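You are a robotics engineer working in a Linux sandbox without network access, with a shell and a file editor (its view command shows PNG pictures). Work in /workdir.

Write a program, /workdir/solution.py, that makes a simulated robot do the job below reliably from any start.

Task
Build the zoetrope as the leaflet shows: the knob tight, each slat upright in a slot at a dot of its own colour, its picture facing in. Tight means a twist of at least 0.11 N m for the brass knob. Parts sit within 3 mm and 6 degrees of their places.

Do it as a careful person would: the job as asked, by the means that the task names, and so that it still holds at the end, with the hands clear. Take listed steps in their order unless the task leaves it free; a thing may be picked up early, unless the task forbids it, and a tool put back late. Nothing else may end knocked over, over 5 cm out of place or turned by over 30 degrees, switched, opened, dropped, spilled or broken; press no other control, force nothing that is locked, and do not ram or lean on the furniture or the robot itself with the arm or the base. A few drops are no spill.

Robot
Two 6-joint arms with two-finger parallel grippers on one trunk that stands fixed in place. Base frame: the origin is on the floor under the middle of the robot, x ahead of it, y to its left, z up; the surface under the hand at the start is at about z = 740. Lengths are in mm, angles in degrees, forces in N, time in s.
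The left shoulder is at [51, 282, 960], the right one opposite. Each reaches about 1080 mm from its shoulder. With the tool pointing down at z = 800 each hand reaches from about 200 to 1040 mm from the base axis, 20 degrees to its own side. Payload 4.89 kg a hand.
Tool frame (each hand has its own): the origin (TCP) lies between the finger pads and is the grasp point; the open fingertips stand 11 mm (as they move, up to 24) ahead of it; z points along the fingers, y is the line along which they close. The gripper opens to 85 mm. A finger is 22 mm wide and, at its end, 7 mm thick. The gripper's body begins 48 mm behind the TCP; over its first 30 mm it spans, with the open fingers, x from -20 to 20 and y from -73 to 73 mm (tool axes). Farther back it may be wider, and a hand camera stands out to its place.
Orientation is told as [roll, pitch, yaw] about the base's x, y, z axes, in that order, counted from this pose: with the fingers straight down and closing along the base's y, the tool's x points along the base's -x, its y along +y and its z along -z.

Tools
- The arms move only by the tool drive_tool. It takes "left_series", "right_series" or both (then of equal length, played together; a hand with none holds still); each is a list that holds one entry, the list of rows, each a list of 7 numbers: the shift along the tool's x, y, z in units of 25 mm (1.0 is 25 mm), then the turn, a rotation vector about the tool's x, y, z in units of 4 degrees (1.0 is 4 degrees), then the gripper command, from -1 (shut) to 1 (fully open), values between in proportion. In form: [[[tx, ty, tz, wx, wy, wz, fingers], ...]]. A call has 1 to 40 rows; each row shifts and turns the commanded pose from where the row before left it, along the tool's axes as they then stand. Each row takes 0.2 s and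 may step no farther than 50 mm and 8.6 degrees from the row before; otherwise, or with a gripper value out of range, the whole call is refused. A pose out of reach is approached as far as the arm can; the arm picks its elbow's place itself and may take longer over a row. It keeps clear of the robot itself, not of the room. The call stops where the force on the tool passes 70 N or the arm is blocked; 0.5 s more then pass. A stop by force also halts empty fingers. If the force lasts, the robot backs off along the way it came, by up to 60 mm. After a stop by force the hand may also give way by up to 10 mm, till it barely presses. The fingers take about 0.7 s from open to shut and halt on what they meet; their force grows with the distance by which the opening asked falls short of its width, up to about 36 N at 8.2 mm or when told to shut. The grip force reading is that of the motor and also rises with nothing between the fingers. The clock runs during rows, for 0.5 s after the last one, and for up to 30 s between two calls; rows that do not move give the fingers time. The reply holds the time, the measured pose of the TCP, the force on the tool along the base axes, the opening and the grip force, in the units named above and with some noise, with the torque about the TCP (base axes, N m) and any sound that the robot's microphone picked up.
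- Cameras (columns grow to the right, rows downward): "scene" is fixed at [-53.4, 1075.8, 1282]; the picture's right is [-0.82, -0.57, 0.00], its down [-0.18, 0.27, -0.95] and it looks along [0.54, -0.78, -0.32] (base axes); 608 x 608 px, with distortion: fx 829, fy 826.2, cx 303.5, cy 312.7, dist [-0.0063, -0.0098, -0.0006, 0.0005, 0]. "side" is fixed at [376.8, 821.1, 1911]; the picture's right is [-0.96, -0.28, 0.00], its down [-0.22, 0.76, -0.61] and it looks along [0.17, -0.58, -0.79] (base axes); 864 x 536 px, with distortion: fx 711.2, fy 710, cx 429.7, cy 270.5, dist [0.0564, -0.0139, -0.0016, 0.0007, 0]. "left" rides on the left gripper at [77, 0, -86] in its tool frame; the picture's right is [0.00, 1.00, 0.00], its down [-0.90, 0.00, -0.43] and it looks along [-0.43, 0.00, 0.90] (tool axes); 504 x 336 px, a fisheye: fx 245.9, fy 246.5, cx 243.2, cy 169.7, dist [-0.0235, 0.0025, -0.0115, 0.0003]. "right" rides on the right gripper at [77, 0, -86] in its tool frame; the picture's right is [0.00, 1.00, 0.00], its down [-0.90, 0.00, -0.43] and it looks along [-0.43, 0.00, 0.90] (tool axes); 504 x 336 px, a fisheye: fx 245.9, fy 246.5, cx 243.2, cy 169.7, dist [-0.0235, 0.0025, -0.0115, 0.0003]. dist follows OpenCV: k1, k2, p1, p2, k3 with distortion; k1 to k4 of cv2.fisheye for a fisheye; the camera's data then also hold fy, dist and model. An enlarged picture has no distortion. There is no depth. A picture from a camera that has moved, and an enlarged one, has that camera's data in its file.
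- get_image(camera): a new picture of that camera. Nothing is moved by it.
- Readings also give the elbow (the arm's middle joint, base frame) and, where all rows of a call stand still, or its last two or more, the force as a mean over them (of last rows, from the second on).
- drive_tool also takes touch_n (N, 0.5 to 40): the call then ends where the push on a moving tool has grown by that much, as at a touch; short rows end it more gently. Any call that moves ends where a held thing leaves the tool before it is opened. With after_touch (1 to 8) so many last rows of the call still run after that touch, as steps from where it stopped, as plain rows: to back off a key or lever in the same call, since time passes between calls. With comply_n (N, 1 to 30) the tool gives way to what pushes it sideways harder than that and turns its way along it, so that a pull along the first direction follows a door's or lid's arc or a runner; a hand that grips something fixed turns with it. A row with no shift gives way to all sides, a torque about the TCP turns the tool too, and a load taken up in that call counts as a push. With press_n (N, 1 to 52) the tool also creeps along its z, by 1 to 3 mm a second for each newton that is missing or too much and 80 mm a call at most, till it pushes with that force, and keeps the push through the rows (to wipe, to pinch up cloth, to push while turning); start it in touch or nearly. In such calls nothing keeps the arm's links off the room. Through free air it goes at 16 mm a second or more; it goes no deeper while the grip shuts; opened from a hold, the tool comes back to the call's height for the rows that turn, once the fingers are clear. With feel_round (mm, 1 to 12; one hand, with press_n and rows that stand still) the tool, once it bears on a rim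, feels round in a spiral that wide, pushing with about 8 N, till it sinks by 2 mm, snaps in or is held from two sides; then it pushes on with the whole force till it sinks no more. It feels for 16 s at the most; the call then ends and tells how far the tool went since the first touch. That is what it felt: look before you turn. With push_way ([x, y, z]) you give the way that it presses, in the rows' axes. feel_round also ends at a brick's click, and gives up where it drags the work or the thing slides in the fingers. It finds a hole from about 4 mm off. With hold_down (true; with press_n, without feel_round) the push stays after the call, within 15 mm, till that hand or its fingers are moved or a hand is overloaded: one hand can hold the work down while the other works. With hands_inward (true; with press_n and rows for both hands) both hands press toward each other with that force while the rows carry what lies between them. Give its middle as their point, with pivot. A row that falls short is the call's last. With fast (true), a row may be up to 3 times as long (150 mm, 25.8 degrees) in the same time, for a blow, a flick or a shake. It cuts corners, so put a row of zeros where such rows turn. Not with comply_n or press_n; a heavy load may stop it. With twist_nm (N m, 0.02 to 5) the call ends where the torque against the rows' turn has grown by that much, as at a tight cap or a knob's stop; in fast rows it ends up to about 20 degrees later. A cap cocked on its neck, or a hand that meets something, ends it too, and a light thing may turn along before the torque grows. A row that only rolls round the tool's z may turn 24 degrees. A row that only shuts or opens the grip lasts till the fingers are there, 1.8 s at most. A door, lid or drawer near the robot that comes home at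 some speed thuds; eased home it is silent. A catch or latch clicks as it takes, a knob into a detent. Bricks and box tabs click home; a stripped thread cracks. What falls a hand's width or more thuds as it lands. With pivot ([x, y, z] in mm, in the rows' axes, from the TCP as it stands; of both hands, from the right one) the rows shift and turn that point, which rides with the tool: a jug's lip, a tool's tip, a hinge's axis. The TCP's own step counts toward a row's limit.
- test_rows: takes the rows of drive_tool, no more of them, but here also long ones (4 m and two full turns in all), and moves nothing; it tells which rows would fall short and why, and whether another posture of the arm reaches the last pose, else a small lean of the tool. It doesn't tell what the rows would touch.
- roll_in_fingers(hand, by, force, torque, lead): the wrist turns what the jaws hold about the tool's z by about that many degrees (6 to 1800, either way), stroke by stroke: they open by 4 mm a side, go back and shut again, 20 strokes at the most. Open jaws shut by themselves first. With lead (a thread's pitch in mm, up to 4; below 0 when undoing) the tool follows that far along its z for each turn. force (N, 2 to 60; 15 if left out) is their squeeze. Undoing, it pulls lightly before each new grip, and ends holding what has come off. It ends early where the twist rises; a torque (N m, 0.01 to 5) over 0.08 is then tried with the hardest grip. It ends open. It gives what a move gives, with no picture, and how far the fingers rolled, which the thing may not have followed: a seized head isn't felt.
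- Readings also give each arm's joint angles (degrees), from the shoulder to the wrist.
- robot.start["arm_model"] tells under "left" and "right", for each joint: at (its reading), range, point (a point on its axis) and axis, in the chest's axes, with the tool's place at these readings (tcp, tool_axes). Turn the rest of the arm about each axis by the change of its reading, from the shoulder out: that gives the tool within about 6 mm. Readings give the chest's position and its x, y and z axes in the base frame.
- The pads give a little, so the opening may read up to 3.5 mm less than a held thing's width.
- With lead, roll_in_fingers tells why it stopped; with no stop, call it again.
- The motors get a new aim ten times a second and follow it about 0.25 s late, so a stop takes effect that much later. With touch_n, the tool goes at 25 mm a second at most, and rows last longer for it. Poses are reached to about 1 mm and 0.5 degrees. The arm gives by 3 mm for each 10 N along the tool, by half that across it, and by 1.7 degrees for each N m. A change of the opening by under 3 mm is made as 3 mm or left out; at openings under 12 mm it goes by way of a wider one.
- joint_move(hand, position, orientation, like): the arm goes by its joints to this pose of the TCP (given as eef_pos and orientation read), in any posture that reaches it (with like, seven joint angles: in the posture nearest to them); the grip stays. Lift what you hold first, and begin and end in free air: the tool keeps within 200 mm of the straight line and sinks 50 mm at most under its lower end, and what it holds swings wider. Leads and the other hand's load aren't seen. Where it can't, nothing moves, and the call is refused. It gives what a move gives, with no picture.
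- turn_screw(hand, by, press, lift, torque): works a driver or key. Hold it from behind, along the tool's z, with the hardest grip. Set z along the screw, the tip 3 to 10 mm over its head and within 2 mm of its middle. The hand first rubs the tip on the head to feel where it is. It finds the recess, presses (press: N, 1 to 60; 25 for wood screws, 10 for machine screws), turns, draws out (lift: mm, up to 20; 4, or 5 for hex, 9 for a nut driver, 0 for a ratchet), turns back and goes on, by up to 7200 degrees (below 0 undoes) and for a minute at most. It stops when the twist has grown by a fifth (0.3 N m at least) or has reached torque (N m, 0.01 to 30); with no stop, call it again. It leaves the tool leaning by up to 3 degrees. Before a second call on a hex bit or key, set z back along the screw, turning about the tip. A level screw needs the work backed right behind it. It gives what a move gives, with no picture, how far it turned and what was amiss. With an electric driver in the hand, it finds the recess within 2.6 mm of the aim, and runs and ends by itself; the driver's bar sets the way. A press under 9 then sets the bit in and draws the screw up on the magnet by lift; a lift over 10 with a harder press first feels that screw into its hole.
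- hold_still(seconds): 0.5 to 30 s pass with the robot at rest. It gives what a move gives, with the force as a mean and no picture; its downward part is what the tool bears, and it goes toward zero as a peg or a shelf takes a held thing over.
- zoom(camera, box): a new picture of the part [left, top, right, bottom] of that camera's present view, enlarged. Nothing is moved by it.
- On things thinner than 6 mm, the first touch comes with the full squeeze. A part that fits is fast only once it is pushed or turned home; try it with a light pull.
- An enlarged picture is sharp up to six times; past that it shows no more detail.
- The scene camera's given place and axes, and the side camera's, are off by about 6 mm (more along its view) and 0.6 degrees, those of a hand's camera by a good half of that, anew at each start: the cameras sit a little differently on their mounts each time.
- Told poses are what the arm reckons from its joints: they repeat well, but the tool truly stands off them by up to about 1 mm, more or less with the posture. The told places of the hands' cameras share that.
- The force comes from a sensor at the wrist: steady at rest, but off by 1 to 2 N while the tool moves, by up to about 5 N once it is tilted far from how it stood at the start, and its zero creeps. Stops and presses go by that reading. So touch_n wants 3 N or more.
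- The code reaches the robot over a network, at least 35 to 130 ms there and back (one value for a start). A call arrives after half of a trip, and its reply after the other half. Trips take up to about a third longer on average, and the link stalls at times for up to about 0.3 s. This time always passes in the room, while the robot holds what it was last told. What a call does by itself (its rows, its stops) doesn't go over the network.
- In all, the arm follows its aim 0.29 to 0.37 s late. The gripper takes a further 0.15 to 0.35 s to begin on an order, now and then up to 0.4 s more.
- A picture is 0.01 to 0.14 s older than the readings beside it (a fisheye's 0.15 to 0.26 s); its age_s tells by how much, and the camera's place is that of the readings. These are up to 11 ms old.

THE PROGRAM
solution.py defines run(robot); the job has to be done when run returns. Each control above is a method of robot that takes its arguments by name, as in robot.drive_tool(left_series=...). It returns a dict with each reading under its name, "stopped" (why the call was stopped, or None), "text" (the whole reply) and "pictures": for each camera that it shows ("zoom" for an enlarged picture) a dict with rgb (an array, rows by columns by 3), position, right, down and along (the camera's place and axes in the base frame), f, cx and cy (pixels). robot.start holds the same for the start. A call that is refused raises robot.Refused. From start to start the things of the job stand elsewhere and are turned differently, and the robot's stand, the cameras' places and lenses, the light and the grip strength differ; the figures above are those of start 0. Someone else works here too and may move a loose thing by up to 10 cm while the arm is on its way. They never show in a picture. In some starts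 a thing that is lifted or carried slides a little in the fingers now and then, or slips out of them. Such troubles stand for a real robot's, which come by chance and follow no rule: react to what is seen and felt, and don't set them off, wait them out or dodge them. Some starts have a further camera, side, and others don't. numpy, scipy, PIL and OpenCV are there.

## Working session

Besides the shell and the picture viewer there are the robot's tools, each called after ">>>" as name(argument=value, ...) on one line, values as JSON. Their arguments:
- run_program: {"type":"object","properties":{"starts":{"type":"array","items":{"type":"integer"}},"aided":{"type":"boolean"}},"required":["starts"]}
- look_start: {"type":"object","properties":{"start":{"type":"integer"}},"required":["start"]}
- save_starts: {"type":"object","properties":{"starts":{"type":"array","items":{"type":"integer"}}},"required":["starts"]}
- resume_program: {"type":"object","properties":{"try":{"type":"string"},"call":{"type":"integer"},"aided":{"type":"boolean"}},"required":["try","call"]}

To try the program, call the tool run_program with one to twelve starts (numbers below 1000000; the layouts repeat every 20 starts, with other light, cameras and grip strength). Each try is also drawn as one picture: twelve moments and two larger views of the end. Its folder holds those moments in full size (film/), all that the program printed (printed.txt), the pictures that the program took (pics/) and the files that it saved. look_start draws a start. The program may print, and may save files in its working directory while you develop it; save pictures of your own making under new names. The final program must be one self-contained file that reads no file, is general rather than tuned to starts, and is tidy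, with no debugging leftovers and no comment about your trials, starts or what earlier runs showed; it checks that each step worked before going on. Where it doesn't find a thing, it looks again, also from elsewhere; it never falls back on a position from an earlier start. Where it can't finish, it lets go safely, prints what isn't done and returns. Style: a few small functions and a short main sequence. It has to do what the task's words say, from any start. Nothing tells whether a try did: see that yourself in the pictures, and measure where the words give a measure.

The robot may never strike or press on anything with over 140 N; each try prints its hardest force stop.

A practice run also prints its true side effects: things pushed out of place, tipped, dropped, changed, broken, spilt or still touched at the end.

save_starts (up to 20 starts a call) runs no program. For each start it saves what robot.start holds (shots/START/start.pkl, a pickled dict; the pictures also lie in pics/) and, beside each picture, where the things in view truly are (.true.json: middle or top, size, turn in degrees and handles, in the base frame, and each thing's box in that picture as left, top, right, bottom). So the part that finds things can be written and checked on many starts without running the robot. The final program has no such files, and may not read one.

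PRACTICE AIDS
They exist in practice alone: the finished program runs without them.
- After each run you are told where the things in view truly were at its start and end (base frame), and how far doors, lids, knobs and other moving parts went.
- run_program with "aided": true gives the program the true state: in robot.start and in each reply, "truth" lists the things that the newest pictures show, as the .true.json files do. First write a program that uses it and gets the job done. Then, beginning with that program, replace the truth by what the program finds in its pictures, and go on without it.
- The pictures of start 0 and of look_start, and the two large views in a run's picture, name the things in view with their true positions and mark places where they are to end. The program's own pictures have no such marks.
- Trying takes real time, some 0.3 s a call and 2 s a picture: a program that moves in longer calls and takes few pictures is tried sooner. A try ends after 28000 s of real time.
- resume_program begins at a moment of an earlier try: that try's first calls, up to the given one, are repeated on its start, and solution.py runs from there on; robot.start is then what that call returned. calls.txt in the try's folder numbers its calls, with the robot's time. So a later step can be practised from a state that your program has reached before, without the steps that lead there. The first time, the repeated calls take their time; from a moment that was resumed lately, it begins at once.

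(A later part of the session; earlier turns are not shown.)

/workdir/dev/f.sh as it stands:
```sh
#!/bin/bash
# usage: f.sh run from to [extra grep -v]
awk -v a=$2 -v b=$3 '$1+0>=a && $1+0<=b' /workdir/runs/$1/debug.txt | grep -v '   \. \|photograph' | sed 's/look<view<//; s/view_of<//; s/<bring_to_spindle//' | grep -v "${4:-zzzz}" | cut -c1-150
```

```bash
cd /workdir/runs; awk '$1+0>=760 && $1+0<=782' 025_start85/debug.txt | cut -c1-200; awk '$1+0>=945 && $1+0<=1125' 025_start85/debug.txt | grep -v 'photograph\|2\.[0-9] *$' | cut -c1-190 | grep -v '1080\.\|1079\.' | head -50
```

```text
762.9    . r 18 rows {'touch_n': 5.0} [789.7, -122.0, 821.4] [1.6, -9.1, 81.9] gap 56.9 F [1.7, -0.3, 0.9] T [0.04, 0.22, 0.05]  
765.4    . r 9 rows {'touch_n': 5.0} [790.5, -121.8, 796.6] [1.6, -9.1, 81.9] gap 56.9 F [1.4, -0.3, 1.0] T [0.02, 0.17, 0.04]  
767.4    . r 1 rows  [790.6, -121.7, 796.7] [1.6, -9.1, 81.9] gap 42.5 F [1.5, -0.3, 0.4] T [0.04, 0.18, 0.06]  
768.3    . r 1 rows  [790.6, -121.7, 796.7] [1.6, -9.1, 81.9] gap 42.5 F [1.6, -0.7, 0.5] T [0.08, 0.18, 0.05]  
768.3 HELD gripped black drum disc off [-0.81  0.58  1.45] tilt 9 gap 42.5
772.7    . r 18 rows  [788.9, -198.2, 803.4] [1.6, -9.9, 82.2] gap 42.5 F [1.5, 9.7, -0.1] T [0.38, 0.19, 0.1]  
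774.6    . r 6 rows  [789.6, -201.3, 820.8] [1.5, -9.1, 82.0] gap 42.5 F [1.9, -0.6, -1.7] T [0.09, 0.24, 0.03]  
776.5    . r 6 rows  [789.8, -201.1, 975.8] [1.5, -9.1, 82.0] gap 42.5 F [1.4, -0.1, -1.7] T [0.01, 0.17, 0.02]  
776.5 HELD lifted black drum disc off [-0.31 -0.27  1.45] tilt 17 gap 42.5
780.3    . r 15 rows  [791.0, -10.6, 906.0] [0.2, -0.2, 15.1] gap 42.5 F [0.9, -0.9, -1.2] T [0.12, 0.12, 0.0]  
781.6    . r 3 rows {'touch_n': 5.0} [790.9, -10.3, 895.0] [0.2, -0.1, 15.1] gap 42.5 F [1.0, -0.6, -1.0] T [0.1, 0.15, 0.01]  
945.2    . r 40 rows {'touch_n': 5.0, 'comply_n': 2} [795.2, -7.2, 890.0] [-0.5, 0.3, 14.6] gap 42.5 F [1.2, 0.0, -1.4] T [0.01, 0.16, 0.04] stopped in row 16 (right hand): the force on the 
946.8    . r 40 rows {'touch_n': 5.0, 'comply_n': 2} [794.9, -7.2, 889.2] [-1.1, 0.5, 14.6] gap 42.5 F [0.7, 0.2, -0.9] T [-0.04, 0.11, 0.01] stopped in row 5 (right hand): the force on the 
946.8 sunk disc (4.4, 2.2, 0) -3.71 of 59.0 moved [0.19 0.1 ]
948.7    . r 6 rows  [794.9, -7.0, 914.0] [-1.0, 0.4, 14.6] gap 42.5 F [1.3, 0.3, -2.7] T [-0.04, 0.19, -0.01]  
948.7 TROUBLE thread the disc did not go into its place
950.6    . r 6 rows  [795.2, -7.3, 939.1] [-1.0, 0.4, 14.6] gap 42.5 F [1.3, -0.3, -2.2] T [0.04, 0.17, 0.0]  
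954.1    . r 14 rows  [790.3, -121.5, 974.6] [1.5, -9.2, 81.6] gap 42.5 F [2.5, 0.2, -1.2] T [-0.03, 0.33, 0.07]  
959.1    . r 34 rows {'touch_n': 5.0} [790.1, -121.6, 877.4] [1.6, -9.2, 81.6] gap 42.5 F [1.8, 0.3, -1.6] T [-0.06, 0.22, 0.04] stopped in row 22 (right hand): the force on the tool changed
960.4    . r 1 rows  [790.0, -121.6, 877.5] [1.6, -9.2, 82.1] gap 57.2 F [1.3, 0.3, -0.3] T [-0.03, 0.14, 0.04]  
961.4    . r 1 rows  [790.0, -121.6, 877.4] [1.6, -9.2, 82.1] gap 57.2 F [1.7, -0.2, 0.0] T [0.03, 0.2, 0.04]  
963.3    . r 6 rows  [789.7, -121.7, 907.9] [1.6, -9.2, 82.1] gap 57.2 F [0.9, 0.1, -0.2] T [0.0, 0.1, 0.01]  
968.0    . r 20 rows  [857.5, -49.5, 968.0] [0.0, 0.1, -30.2] gap 57.2 F [0.5, -0.7, 0.6] T [0.1, 0.05, 0.02]  
968.9    . r 1 rows  [857.4, -49.5, 968.0] [0.0, 0.1, -30.2] gap 57.2 F [0.5, -0.6, 0.4] T [0.09, 0.05, 0.02]  
968.9    pic 84 look<view<find_spindle<find_upright<bring_to_spindle
968.9 spindle right [803.01  -8.57 852.89] 0.17
973.5    . r 19 rows  [790.9, 66.3, 966.9] [-0.1, 0.1, 89.8] gap 57.2 F [1.3, -0.5, 0.2] T [0.06, 0.17, 0.02]  
974.5    . r 1 rows  [790.9, 66.2, 966.9] [-0.1, 0.1, 89.8] gap 57.2 F [1.4, -0.1, 0.2] T [0.01, 0.18, 0.02]  
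974.5    pic 85 look<view<find_spindle<find_upright<bring_to_spindle
974.5 spindle right [799.93  -8.94 852.89] 0.24
979.7    . r 22 rows  [829.0, -77.6, 967.8] [-0.1, 0.0, -60.1] gap 57.2 F [1.2, 0.3, 0.2] T [-0.04, 0.17, 0.02]  
980.6    . r 1 rows  [829.0, -77.5, 967.8] [-0.1, 0.0, -60.0] gap 57.2 F [0.7, 0.1, 0.3] T [-0.01, 0.1, 0.02]  
980.6    pic 86 look<view<find_spindle<find_upright<bring_to_spindle
980.6 spindle right [786.32  -8.16 852.89] 0.12
1022.6 survey 
1022.6 TROUBLE thread the tip of the spindle is not in sight
1054.3    . r 14 rows  [861.9, -79.7, 967.4] [-0.1, 0.0, -0.1] gap 85.1 F [0.9, -0.5, 0.7] T [0.08, 0.12, 0.02]  
1055.2    . r 1 rows  [861.9, -79.7, 967.5] [-0.1, 0.0, -0.1] gap 85.1 F [0.9, -0.1, 0.5] T [0.03, 0.11, 0.02]  
1055.2    pic 99 look<view<find_spindle<find_upright<bring_to_spindle
1055.2 spindle right [790.5  -80.7  852.89] 1.0
1057.7    . r 8 rows  [720.0, -118.5, 1049.0] [-0.1, 0.0, -0.1] gap 85.1 F [1.0, -0.5, 0.2] T [0.08, 0.13, 0.01]  
1058.6    . r 1 rows  [720.0, -118.5, 1048.9] [-0.1, 0.0, -0.1] gap 85.1 F [0.7, -0.6, 0.2] T [0.1, 0.09, 0.01]  
1058.6    pic 100 look<view<view_of<confirm<examine
1058.6 confirm disc [ 809.54 -131.97  786.28] 0.25 
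1061.8    . r 10 rows  [839.1, -59.9, 1018.8] [-0.1, 0.3, 49.7] gap 85.1 F [0.6, -0.9, 0.2] T [0.12, 0.08, 0.01]  
1062.8    . r 1 rows  [839.1, -59.9, 1018.8] [-0.1, 0.3, 49.7] gap 85.1 F [0.7, -0.5, 0.1] T [0.07, 0.1, 0.01]  
1062.8    pic 101 look<view<view_of<confirm<examine
1062.8 confirm disc [ 813.02 -130.68  776.62] 0.22 
1068.9    . r 25 rows  [825.0, -58.4, 1048.4] [0.1, -0.1, -120.2] gap 85.1 F [0.8, -0.9, -0.1] T [0.13, 0.09, 0.0]  
1069.8    . r 1 rows  [825.0, -58.4, 1048.3] [0.1, -0.1, -120.2] gap 85.1 F [0.8, -0.6, -0.1] T [0.09, 0.09, 0.0]  
1069.8    pic 102 look<view<view_of<confirm<examine
1069.8 confirm disc [ 782.28 -132.33  779.79] 0.24 
1069.8 TROUBLE thread the disc is not where it was seen
1074.9    . r 19 rows  [866.5, -81.2, 966.6] [-0.1, 0.1, -0.4] gap 85.1 F [0.6, -0.3, 0.4] T [0.04, 0.06, 0.01]  
1075.8    . r 1 rows  [866.5, -81.1, 966.6] [-0.1, 0.1, -0.4] gap 85.1 F [0.9, -0.2, 0.3] T [0.03, 0.11, 0.01]  
1075.8    pic 103 look<view<find_spindle<find_upright<bring_to_spindle
1075.8 spindle right [790.76 -80.46 852.89] 1.0
1078.4    . r 9 rows  [717.7, -190.8, 1039.4] [-0.1, 0.1, -0.4] gap 85.1 F [1.4, -0.8, 0.1] T [0.11, 0.18, 0.0]  
1082.5    . r 10 rows  [757.8, -225.2, 943.3] [0.1, 0.1, 45.1] gap 85.1 F [0.9, 0.0, 0.5] T [0.0, 0.12, 0.02]  
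1083.4    . r 1 rows  [757.7, -225.2, 943.5] [0.1, 0.1, 45.1] gap 85.1 F [0.3, -0.6, 0.0] T [0.09, 0.05, 0.01]  
1083.4    pic 105 look<view<view_of<measure<examine
```

View /workdir/runs/025_start85/film.png

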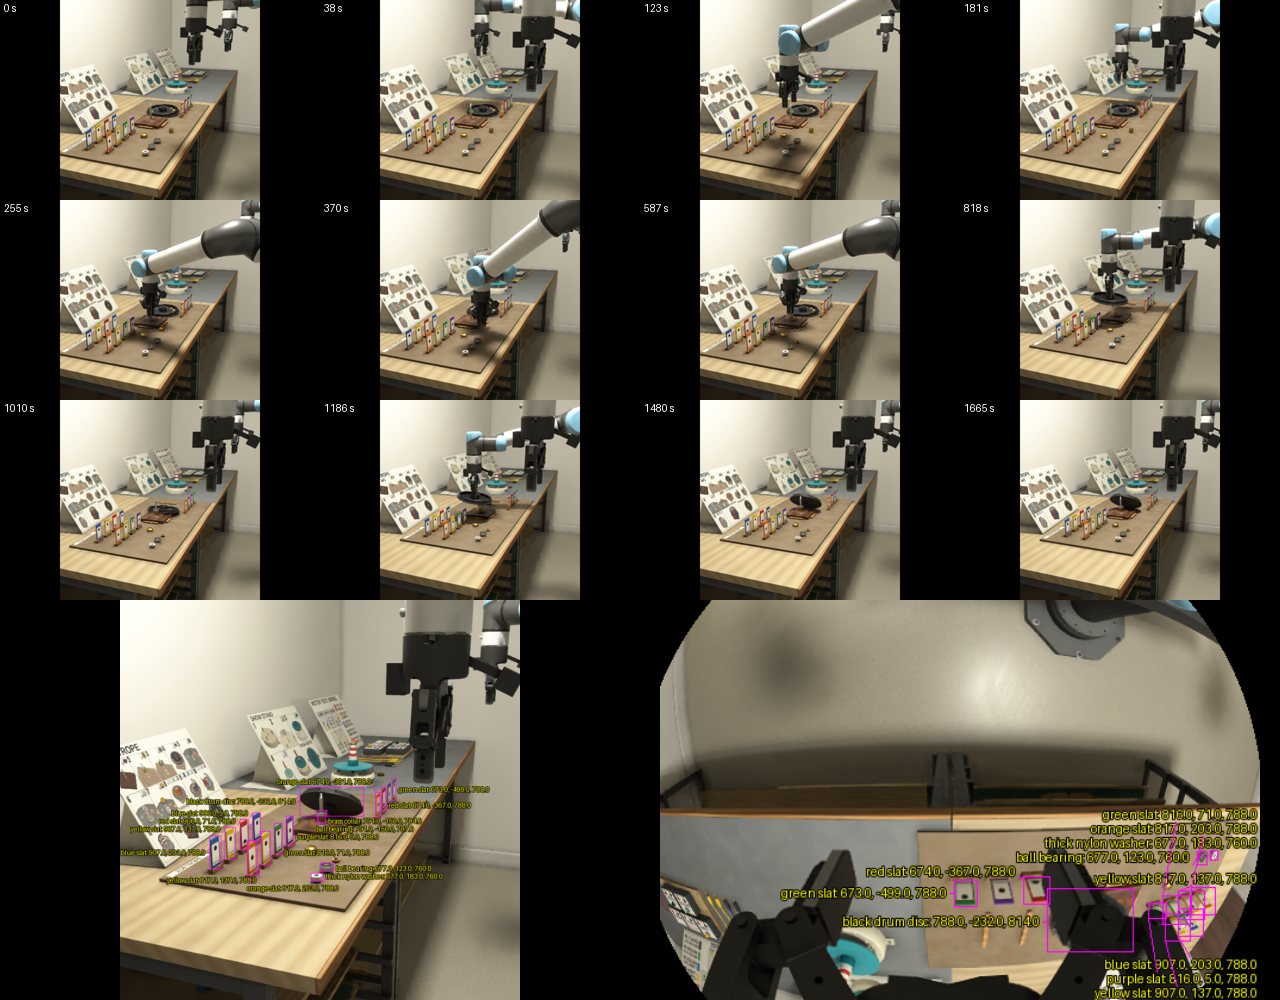

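```bash
cd /workdir/runs; for s in 79 82 80 78; do echo "== $s"; grep 'INJECT\|LANDED\|TROUBLE' 025_start$s/debug.txt | cut -c1-130 | sed 's/TROUBLE insert_slat//' | awk '{k=$0; sub(/^[0-9.]+ /,"",k); if(k==p){n++}else{if(n)printf "   (x%d more)\n",n; n=0; print}; p=k}' | head -48; done
```

```text
== 79
224.2 INJECT drop collar [585.3  94.  975.6] lean 8 filled 0
224.2 LANDED [([601.0, 116.0, 759.0], 90)]
247.7 TROUBLE thread the collar is not on the spindle
764.4 TROUBLE fit_knob the fingers missed the knob
782.5 TROUBLE fit_knob the knob is not where it was seen
900.8 INJECT drop knob [773.5 361.7 974.5] lean 7 filled 0
900.8 LANDED []
921.5 TROUBLE fit_knob the knob is not on the spindle
1359.4  the orange slat is not where it was seen
1670.5 INJECT drop purple slat [670.5   5.3 975.1] lean 0 filled 5
1670.5 LANDED [([662.0, -4.0, 850.0], 32)]
1751.9  the purple slat slipped out of the fingers
2090.2  the orange fallen slat is not where it was seen
   (x6 more)
2315.4  the fingers missed the orange fallen slat
2364.4  the orange fallen slat is not where it was seen
   (x1 more)
2601.3  the purple slat is not where it was seen
   (x1 more)
3138.3  the orange fallen slat is not where it was seen
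   (x3 more)
3277.6  the fingers missed the orange fallen slat
3293.4  the orange fallen slat is not where it was seen
   (x6 more)
3608.8  the fingers missed the orange fallen slat
3624.7  the orange fallen slat is not where it was seen
== 82
584.4 INJECT drop knob [705.1 187.7 974.2] lean 46 filled 0
584.4 LANDED []
606.0 TROUBLE fit_knob the knob is not on the spindle
1386.1 INJECT drop green slat [780.6  77.8 975.6] lean 0 filled 3
1386.1 LANDED [([625.0, -410.0, 788.0], 0), ([781.0, 77.0, 788.0], 0)]
1458.0  the green slat slipped out of the fingers
1646.9  the fingers missed the purple slat
1838.6 INJECT drop orange slat [784.5 -71.6 974.9] lean 0 filled 7
1838.6 LANDED [([776.0, -39.0, 803.0], 90), ([664.0, -77.0, 842.0], 1)]
1932.8  the orange slat slipped out of the fingers
1974.8  the orange fallen slat is not where it was seen
   (x8 more)
2567.6  the green fallen slat is not where it was seen
2670.1  the purple slat is in the way of the green fallen slat
2697.4  the fingers missed the purple slat
2746.2  the green fallen slat is not where it was seen
   (x1 more)
2847.8  no green slat is in sight
2922.3  the green fallen slat is not where it was seen
   (x3 more)
3195.3  the fingers missed the purple slat
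   (x9 more)
3708.0  the orange fallen slat is not where it was seen
   (x1 more)
3820.5  the blue slat is in the way of the orange fallen slat
4259.2  no green slat is in sight
   (x4 more)
4515.4  the green fallen slat is not where it was seen
4558.9  the purple slat is in the way of the green fallen slat
4596.6  the fingers missed the purple slat
4657.8  the fingers missed the green fallen slat
4706.7  the green fallen slat is not where it was seen
4887.2  the fingers missed the purple slat
== 80
388.1 INJECT drop disc [ 694.6 -250.6  975.3] lean 0 filled 0
388.1 LANDED [([695.0, -251.0, 772.0], 0)]
412.8 TROUBLE thread the disc is not on the spindle
745.0 INJECT drop knob [679.  348.3 975.1] lean 20 filled 0
745.0 LANDED []
768.1 TROUBLE fit_knob the knob is not on the spindle
887.1 TROUBLE fit_knob the yellow slat is in the way of the knob
1388.1  the orange slat is not where it was seen
1689.4 INJECT drop purple slat [705.   80.6 973.9] lean 0 filled 5
1689.4 LANDED [([704.0, 81.0, 918.0], 7)]
1697.2  the left hand did not get to [718.  41. 975.]
1860.7  the orange slat is not where it was seen
   (x2 more)
2108.6  the orange fallen slat slipped out of the fingers
2133.0  the orange slat is not where it was seen
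2363.4  the yellow slat is not where it was seen
   (x2 more)
2651.2 INJECT drop yellow slat [707.    1.4 975. ] lean 0 filled 8
2651.2 LANDED [([573.0, 79.0, 841.0], 0), ([788.0, 111.0, 750.0], 90)]
2753.7  the yellow slat slipped out of the fingers
2890.8  the yellow fallen slat slipped out of the fingers
2943.6  the yellow fallen slat is not where it was seen
2997.5  the blue slat is in the way of the yellow fallen slat
2997.5  the left hand has no way to take the blue slat
3050.5  the blue slat is in the way of the yellow fallen slat
3066.1  the fingers missed the blue slat
3218.6  the purple slat is not where it was seen
   (x3 more)
3550.3  the yellow fallen slat is not where it was seen
3693.8  the fingers missed the yellow fallen slat
   (x1 more)
3809.5  the purple slat is in the way of the yellow fallen slat
3875.1  the yellow fallen slat is not where it was seen
== 78
241.1 INJECT drop collar [722.4 271.7 973.9] lean 22 filled 0
241.1 LANDED [([719.0, 245.0, 763.0], 48)]
267.4 TROUBLE thread the collar is not on the spindle
368.5 TROUBLE thread the collar is not where it was seen
   (x7 more)
747.0 TROUBLE thread the green slat is in the way of the collar
```

```bash
cd /workdir/runs; ../dev/f.sh 025_start79 1290 1362 'pic\|confirm\|filled' | tail -22; awk '$1+0>=895 && $1+0<=904' 025_start79/debug.txt | cut -c1-260;  ../dev/f.sh 025_start79 960 1060 'pic \|slat \[.*0 $' | head -30;  echo ==== 80;  ../dev/f.sh 025_start80 810 1000 'pic ' | head -50
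```

```text
1294.3 disc left [739.98  40.08 796.93] 13.81 1.0
1305.0 measure red slat [854.66 261.42 788.35] tilt 0.22 1.0
1305.0 take red slat merit 6.3 of 2
1305.0 grasp [854.59 261.4  806.74] yaw -90.02 lean 0.22 width 3.0
1319.3 HELD gripped red slat off [-0.42  0.43 -0.26] tilt 0 gap 2.9
1323.0 HELD lifted red slat off [-0.52  0.54 -0.66] tilt 0 gap 2.9
1335.4 sunk red slat (0.0, 0.0, 0) 12.8 of 22 moved [ 0.49 -0.15]
1339.9 PLACED red slat off [-1.89  0.53 -1.74] tilt 3
1343.7 disc left [740.03  40.18 796.96] 13.69 1.0
1346.3 disc left [740.04  40.18 796.98] 13.69 1.0
1359.4 TROUBLE insert_slat the orange slat is not where it was seen
895.2    . l 1 rows  [683.7, 330.1, 773.9] [0.1, -0.1, 4.3] gap 29.1 F [0.3, -0.3, 0.4] T [0.04, 0.03, -0.01]  
897.1    . l 6 rows  [683.6, 330.5, 791.4] [0.1, 0.0, 4.3] gap 29.1 F [-0.1, -0.3, -0.9] T [0.06, -0.02, 0.0]  
899.1    . l 7 rows  [682.7, 330.2, 974.8] [0.1, 0.0, 4.3] gap 29.1 F [-0.3, -0.4, -1.1] T [0.07, -0.02, -0.03]  
900.8    . l 5 rows  [773.5, 361.7, 974.5] [4.6, 6.0, 4.5] gap 29.1 F [-0.4, -0.5, -0.9] T [0.08, -0.04, -0.01]  
900.8 INJECT drop knob [773.5 361.7 974.5] lean 7 filled 0
900.8 LANDED []
962.6 survey 
962.6 strays 
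1001.1 spindle left [740.35  40.44 852.74] 1.0
1005.6 confirm knob [806.23 484.97 754.51] 0.89 
1014.7 measure knob [807.76 484.93 750.4 ] tilt 15.09 0.86
1018.1 bore 0.0
1018.1 take knob merit 1.8 of 22
1018.1 grasp [806.78 489.04 766.05] yaw -71.38 lean 15.09 width 29.0
==== 80
813.6 survey 
813.6 strays 
851.7 spindle left [640.36  39.67 853.13] 1.0
856.1 confirm knob [772.77 369.16 759.53] 0.85 
860.3 confirm knob [771.74 369.1  762.04] 0.93 
869.6 measure knob [770.25 368.57 759.63] tilt 90.0 0.26
874.4 measure knob [772.53 369.03 760.43] tilt 28.31 0.56
874.4 measure knob [772.46 368.98 761.02] tilt 27.26 0.51
881.5 measure knob [772.18 368.79 761.07] tilt 27.72 0.81
887.1 bore 0.26
887.1 take knob merit -19.4 of 22
887.1 TROUBLE fit_knob the yellow slat is in the way of the knob
891.5 confirm yellow slat [754.05 327.52 790.55] 1.0 yellow
899.6 measure yellow slat [754.69 327.24 789.04] tilt 0.29 1.0
899.6 take yellow slat merit 6.2 of 2
899.6 grasp [754.6  327.19 807.13] yaw 90.04 lean 0.29 width 3.0
916.9 HELD gripped yellow slat off [ 0.24 -0.1   0.13] tilt 0 gap 2.7
921.0 HELD lifted yellow slat off [ 0.14 -0.1   0.43] tilt 0 gap 2.7
938.0 sunk yellow slat (0.0, 0.0, 0) 9.8 of 18 moved [ 0.93 -0.26]
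948.3 spindle left [640.5   39.61 853.13] 1.0
952.6 confirm knob [772.76 369.12 759.52] 0.86 
962.5 measure knob [771.59 369.2  759.76] tilt 108.23 0.34
967.6 measure knob [772.6  368.98 761.09] tilt 28.16 0.69
972.5 bore 0.29
972.5 take knob merit -7.2 of 22
972.5 grasp [780.18 367.96 775.38] yaw -2.53 lean 28.16 width 29.0
```

```bash
cd /workdir/runs; ../dev/f.sh 025_start82 1615 1700 'filled' | head -24; awk '$1+0>=1630 && $1+0<=1647' 025_start82/debug.txt | grep '   \. ' | cut -c1-220;  ../dev/f.sh 025_start82 1880 2030 'filled\|slat \[.* 0 $' | head -40; echo; ../dev/f.sh 025_start82 3165 3215 'filled'; awk '$1+0>=3180 && $1+0<=3196' 025_start82/debug.txt | grep '   \. ' | cut -c1-220
```

```text
1624.5    pic 138 look_at_disc<fetch_slat<insert_slat
1624.5 disc left [740.4  -59.82 797.64] 13.42 1.0
1627.8    pic 139 confirm<examine
1627.8 confirm purple slat [764.24  95.91 791.1 ] 1.0 purple
1631.3    pic 140 measure<examine
1635.4    pic 141 measure<examine
1635.4 measure purple slat [764.92  95.59 789.3 ] tilt 0.25 1.0
1635.4 take purple slat merit 6.5 of 2
1635.4 grasp [764.84  95.55 807.41] yaw -89.84 lean 0.25 width 3.0
1646.9 TROUBLE insert_slat the fingers missed the purple slat
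1656.6    pic 142 look_at_disc<fetch_slat<insert_slat
1656.6 disc right [739.57 -60.59 797.12] 13.28 1.0
1660.9    pic 143 confirm<examine
1660.9 confirm purple slat [ 623.25 -344.36  790.01] 1.0 purple
1664.4    pic 144 measure<examine
1668.5    pic 145 measure<examine
1668.5 measure purple slat [ 623.89 -343.82  788.46] tilt 0.18 1.0
1668.5 take purple slat merit 6.4 of 2
1668.5 grasp [ 623.86 -343.77  807.41] yaw -89.94 lean 0.18 width 3.0
1682.5 HELD gripped purple slat off [438.57 141.67   1.18] tilt 0 gap 3.0
1686.4 HELD lifted purple slat off [438.28 141.14 168.92] tilt 0 gap 3.0
1630.4    . l 8 rows  [725.9, 73.3, 955.7] [-0.3, 0.0, 30.1] gap 56.2 F [-1.7, 1.5, 1.4] T [-0.21, -0.27, 0.02]  
1631.3    . l 1 rows  [725.9, 73.3, 955.7] [-0.3, 0.0, 30.1] gap 56.2 F [-1.5, 1.0, 1.4] T [-0.14, -0.23, 0.02]  
1634.5    . l 12 rows  [725.4, 118.3, 955.3] [-0.2, -0.1, -29.7] gap 56.2 F [-1.1, 0.6, 2.2] T [-0.1, -0.13, 0.02]  
1635.4    . l 1 rows  [725.4, 118.3, 955.3] [-0.2, -0.1, -29.7] gap 56.2 F [-1.0, 0.6, 2.2] T [-0.1, -0.12, 0.02]  
1639.1    . l 13 rows  [765.3, 95.4, 908.4] [0.4, -0.2, -90.1] gap 56.2 F [-1.0, 2.5, 1.4] T [-0.36, -0.16, 0.0]  
1640.6    . l 1 rows  [765.3, 95.4, 908.4] [0.4, -0.2, -90.1] gap 16.3 F [-0.9, 2.3, 1.6] T [-0.34, -0.14, 0.0]  
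1641.5    . l 1 rows  [765.3, 95.4, 908.4] [0.4, -0.2, -90.1] gap 16.3 F [-0.8, 1.9, 1.4] T [-0.28, -0.11, 0.0]  
1645.0    . l 16 rows {'touch_n': 5.0} [766.9, 95.3, 851.2] [0.5, -0.2, -90.1] gap 16.3 F [-0.8, 1.0, 1.9] T [-0.14, -0.13, 0.01] stopped in row 15 (left hand): the force on the tool changed by as much as was asked; the 
1646.9    . l 6 rows  [766.3, 95.1, 880.8] [0.4, -0.2, -90.1] gap 16.3 F [-1.7, 0.7, 1.2] T [-0.11, -0.26, 0.01]  
1889.7 survey 
1889.7 strays 
1923.8    pic 169 confirm<insert_slat
1923.8 confirm orange slat [818.09 -30.27 843.11] 0.47 dull
1927.7    pic 170 confirm<insert_slat
1927.7 confirm orange slat [816.14 -30.   840.96] 0.46 dull
1932.8    pic 171 confirm<insert_slat
1932.8 confirm orange slat [787.34 -46.86 844.78] 0.48 dull
1932.8 TROUBLE insert_slat the orange slat slipped out of the fingers
1942.8    pic 172 confirm<examine
1942.8 confirm orange fallen slat [773.   -13.22 762.52] 0.86 orange
1947.1    pic 173 measure<examine
1952.2    pic 174 measure<examine
1952.2 measure orange fallen slat [769.52 -22.74 814.69] tilt 20.95 0.21
1957.1    pic 175 measure<examine
1957.1 measure orange fallen slat [770.33 -29.25 803.48] tilt 89.35 0.35
1957.1 measure orange fallen slat [762.01 -16.8  809.56] tilt 20.69 0.36
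1964.2    pic 176 measure<examine
1964.2 measure orange fallen slat [782.6  -22.71 803.57] tilt 24.42 0.17
1964.2 measure orange fallen slat [779.57 -42.34 759.57] tilt 45.36 0.18
1964.2 measure orange fallen slat [774.84 -40.51 758.83] tilt 44.3 0.12
1974.8    pic 177 measure<examine
1974.8 measure orange fallen slat [770.69  -5.03 780.87] tilt 24.5 0.18
1974.8 measure orange fallen slat [764.31 -23.28 793.72] tilt 66.15 0.3
1974.8 measure orange fallen slat [762.35 -21.47 769.76] tilt 23.7 0.48
1974.8 measure orange fallen slat [762.81 -37.36 759.19] tilt 10.33 0.3
1974.8 TROUBLE insert_slat the orange fallen slat is not where it was seen
1987.0    pic 178 confirm<examine
1987.0 confirm orange fallen slat [792.12 -43.58 756.86] 0.72 dull
1992.4    pic 179 confirm<examine
1992.4 confirm orange fallen slat [769.9  -39.46 757.71] 0.57 dull
1999.5    pic 180 confirm<examine
1999.5 confirm orange fallen slat [775.23 -61.83 755.47] 0.64 dull
1999.5 TROUBLE insert_slat the orange fallen slat is not where it was seen

3172.6    pic 366 look_at_disc<fetch_slat<insert_slat
3172.6 disc left [740.24 -59.91 797.66] 13.81 0.88
3175.9    pic 367 confirm<examine
3175.9 confirm purple slat [764.06  95.99 791.05] 1.0 purple
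3179.5    pic 368 measure<examine
3183.6    pic 369 measure<examine
3183.6 measure purple slat [764.97  95.81 788.94] tilt 0.12 1.0
3183.6 take purple slat merit -7.4 of 2
3183.6 grasp [764.96  95.78 807.41] yaw -89.79 lean 0.12 width 3.0
3195.3 TROUBLE insert_slat the fingers missed the purple slat
3201.1    pic 370 look_at_disc<fetch_slat<insert_slat
3201.1 disc left [740.18 -59.63 797.63] 13.81 0.88
3204.4    pic 371 confirm<examine
3204.4 confirm purple slat [763.58  96.07 791.35] 1.0 purple
3207.9    pic 372 measure<examine
3212.0    pic 373 measure<examine
3212.0 measure purple slat [764.49  95.66 788.37] tilt 1.41 1.0
3212.0 take purple slat merit -15.2 of 2
3212.0 grasp [764.02  95.63 807.4 ] yaw -89.91 lean 1.41 width 3.0
3182.7    . l 12 rows  [724.5, 118.6, 957.5] [0.0, 0.0, -29.8] gap 56.2 F [-0.6, 1.4, 0.4] T [-0.18, -0.09, 0.03]  
3183.6    . l 1 rows  [724.5, 118.6, 957.6] [0.0, 0.0, -29.8] gap 56.2 F [-0.6, 1.6, 0.5] T [-0.2, -0.08, 0.02]  
3187.5    . l 13 rows  [764.5, 95.7, 909.6] [-0.1, 0.4, -89.5] gap 56.2 F [-0.2, 1.8, -0.4] T [-0.26, -0.01, 0.01]  
3189.0    . l 1 rows  [764.5, 95.7, 909.6] [-0.1, 0.4, -89.5] gap 16.3 F [-0.4, 1.7, -0.5] T [-0.25, -0.04, 0.01]  
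3189.9    . l 1 rows  [764.5, 95.7, 909.6] [-0.1, 0.4, -89.5] gap 16.3 F [-0.6, 2.0, -0.5] T [-0.29, -0.07, 0.01]  
3193.4    . l 16 rows {'touch_n': 5.0} [764.5, 95.5, 851.1] [-0.1, 0.4, -89.5] gap 16.3 F [-0.8, 2.2, 1.5] T [-0.29, -0.11, 0.0] stopped in row 14 (left hand): the force on the tool changed by as much as was asked; the c
3195.3    . l 6 rows  [764.6, 96.2, 881.0] [-0.1, 0.4, -89.5] gap 16.3 F [-0.8, 1.8, -0.6] T [-0.26, -0.13, -0.01]  
```

```bash
cd /workdir && wc -l dev/src/*.py && ls runs | tail -20
```

```text
  377 dev/src/10_core.py
  200 dev/src/20_parts.py
  158 dev/src/30_edges.py
  250 dev/src/40_bench.py
  251 dev/src/50_handle.py
  260 dev/src/60_build.py
 1496 total
024_start44
024_start52
024_start54
024_start57
024_start58
024_start71
024_start75
024_start76
025_start78
025_start79
025_start80
025_start81
025_start82
025_start83
025_start84
025_start85
025_start86
025_start87
025_start88
025_start89
```

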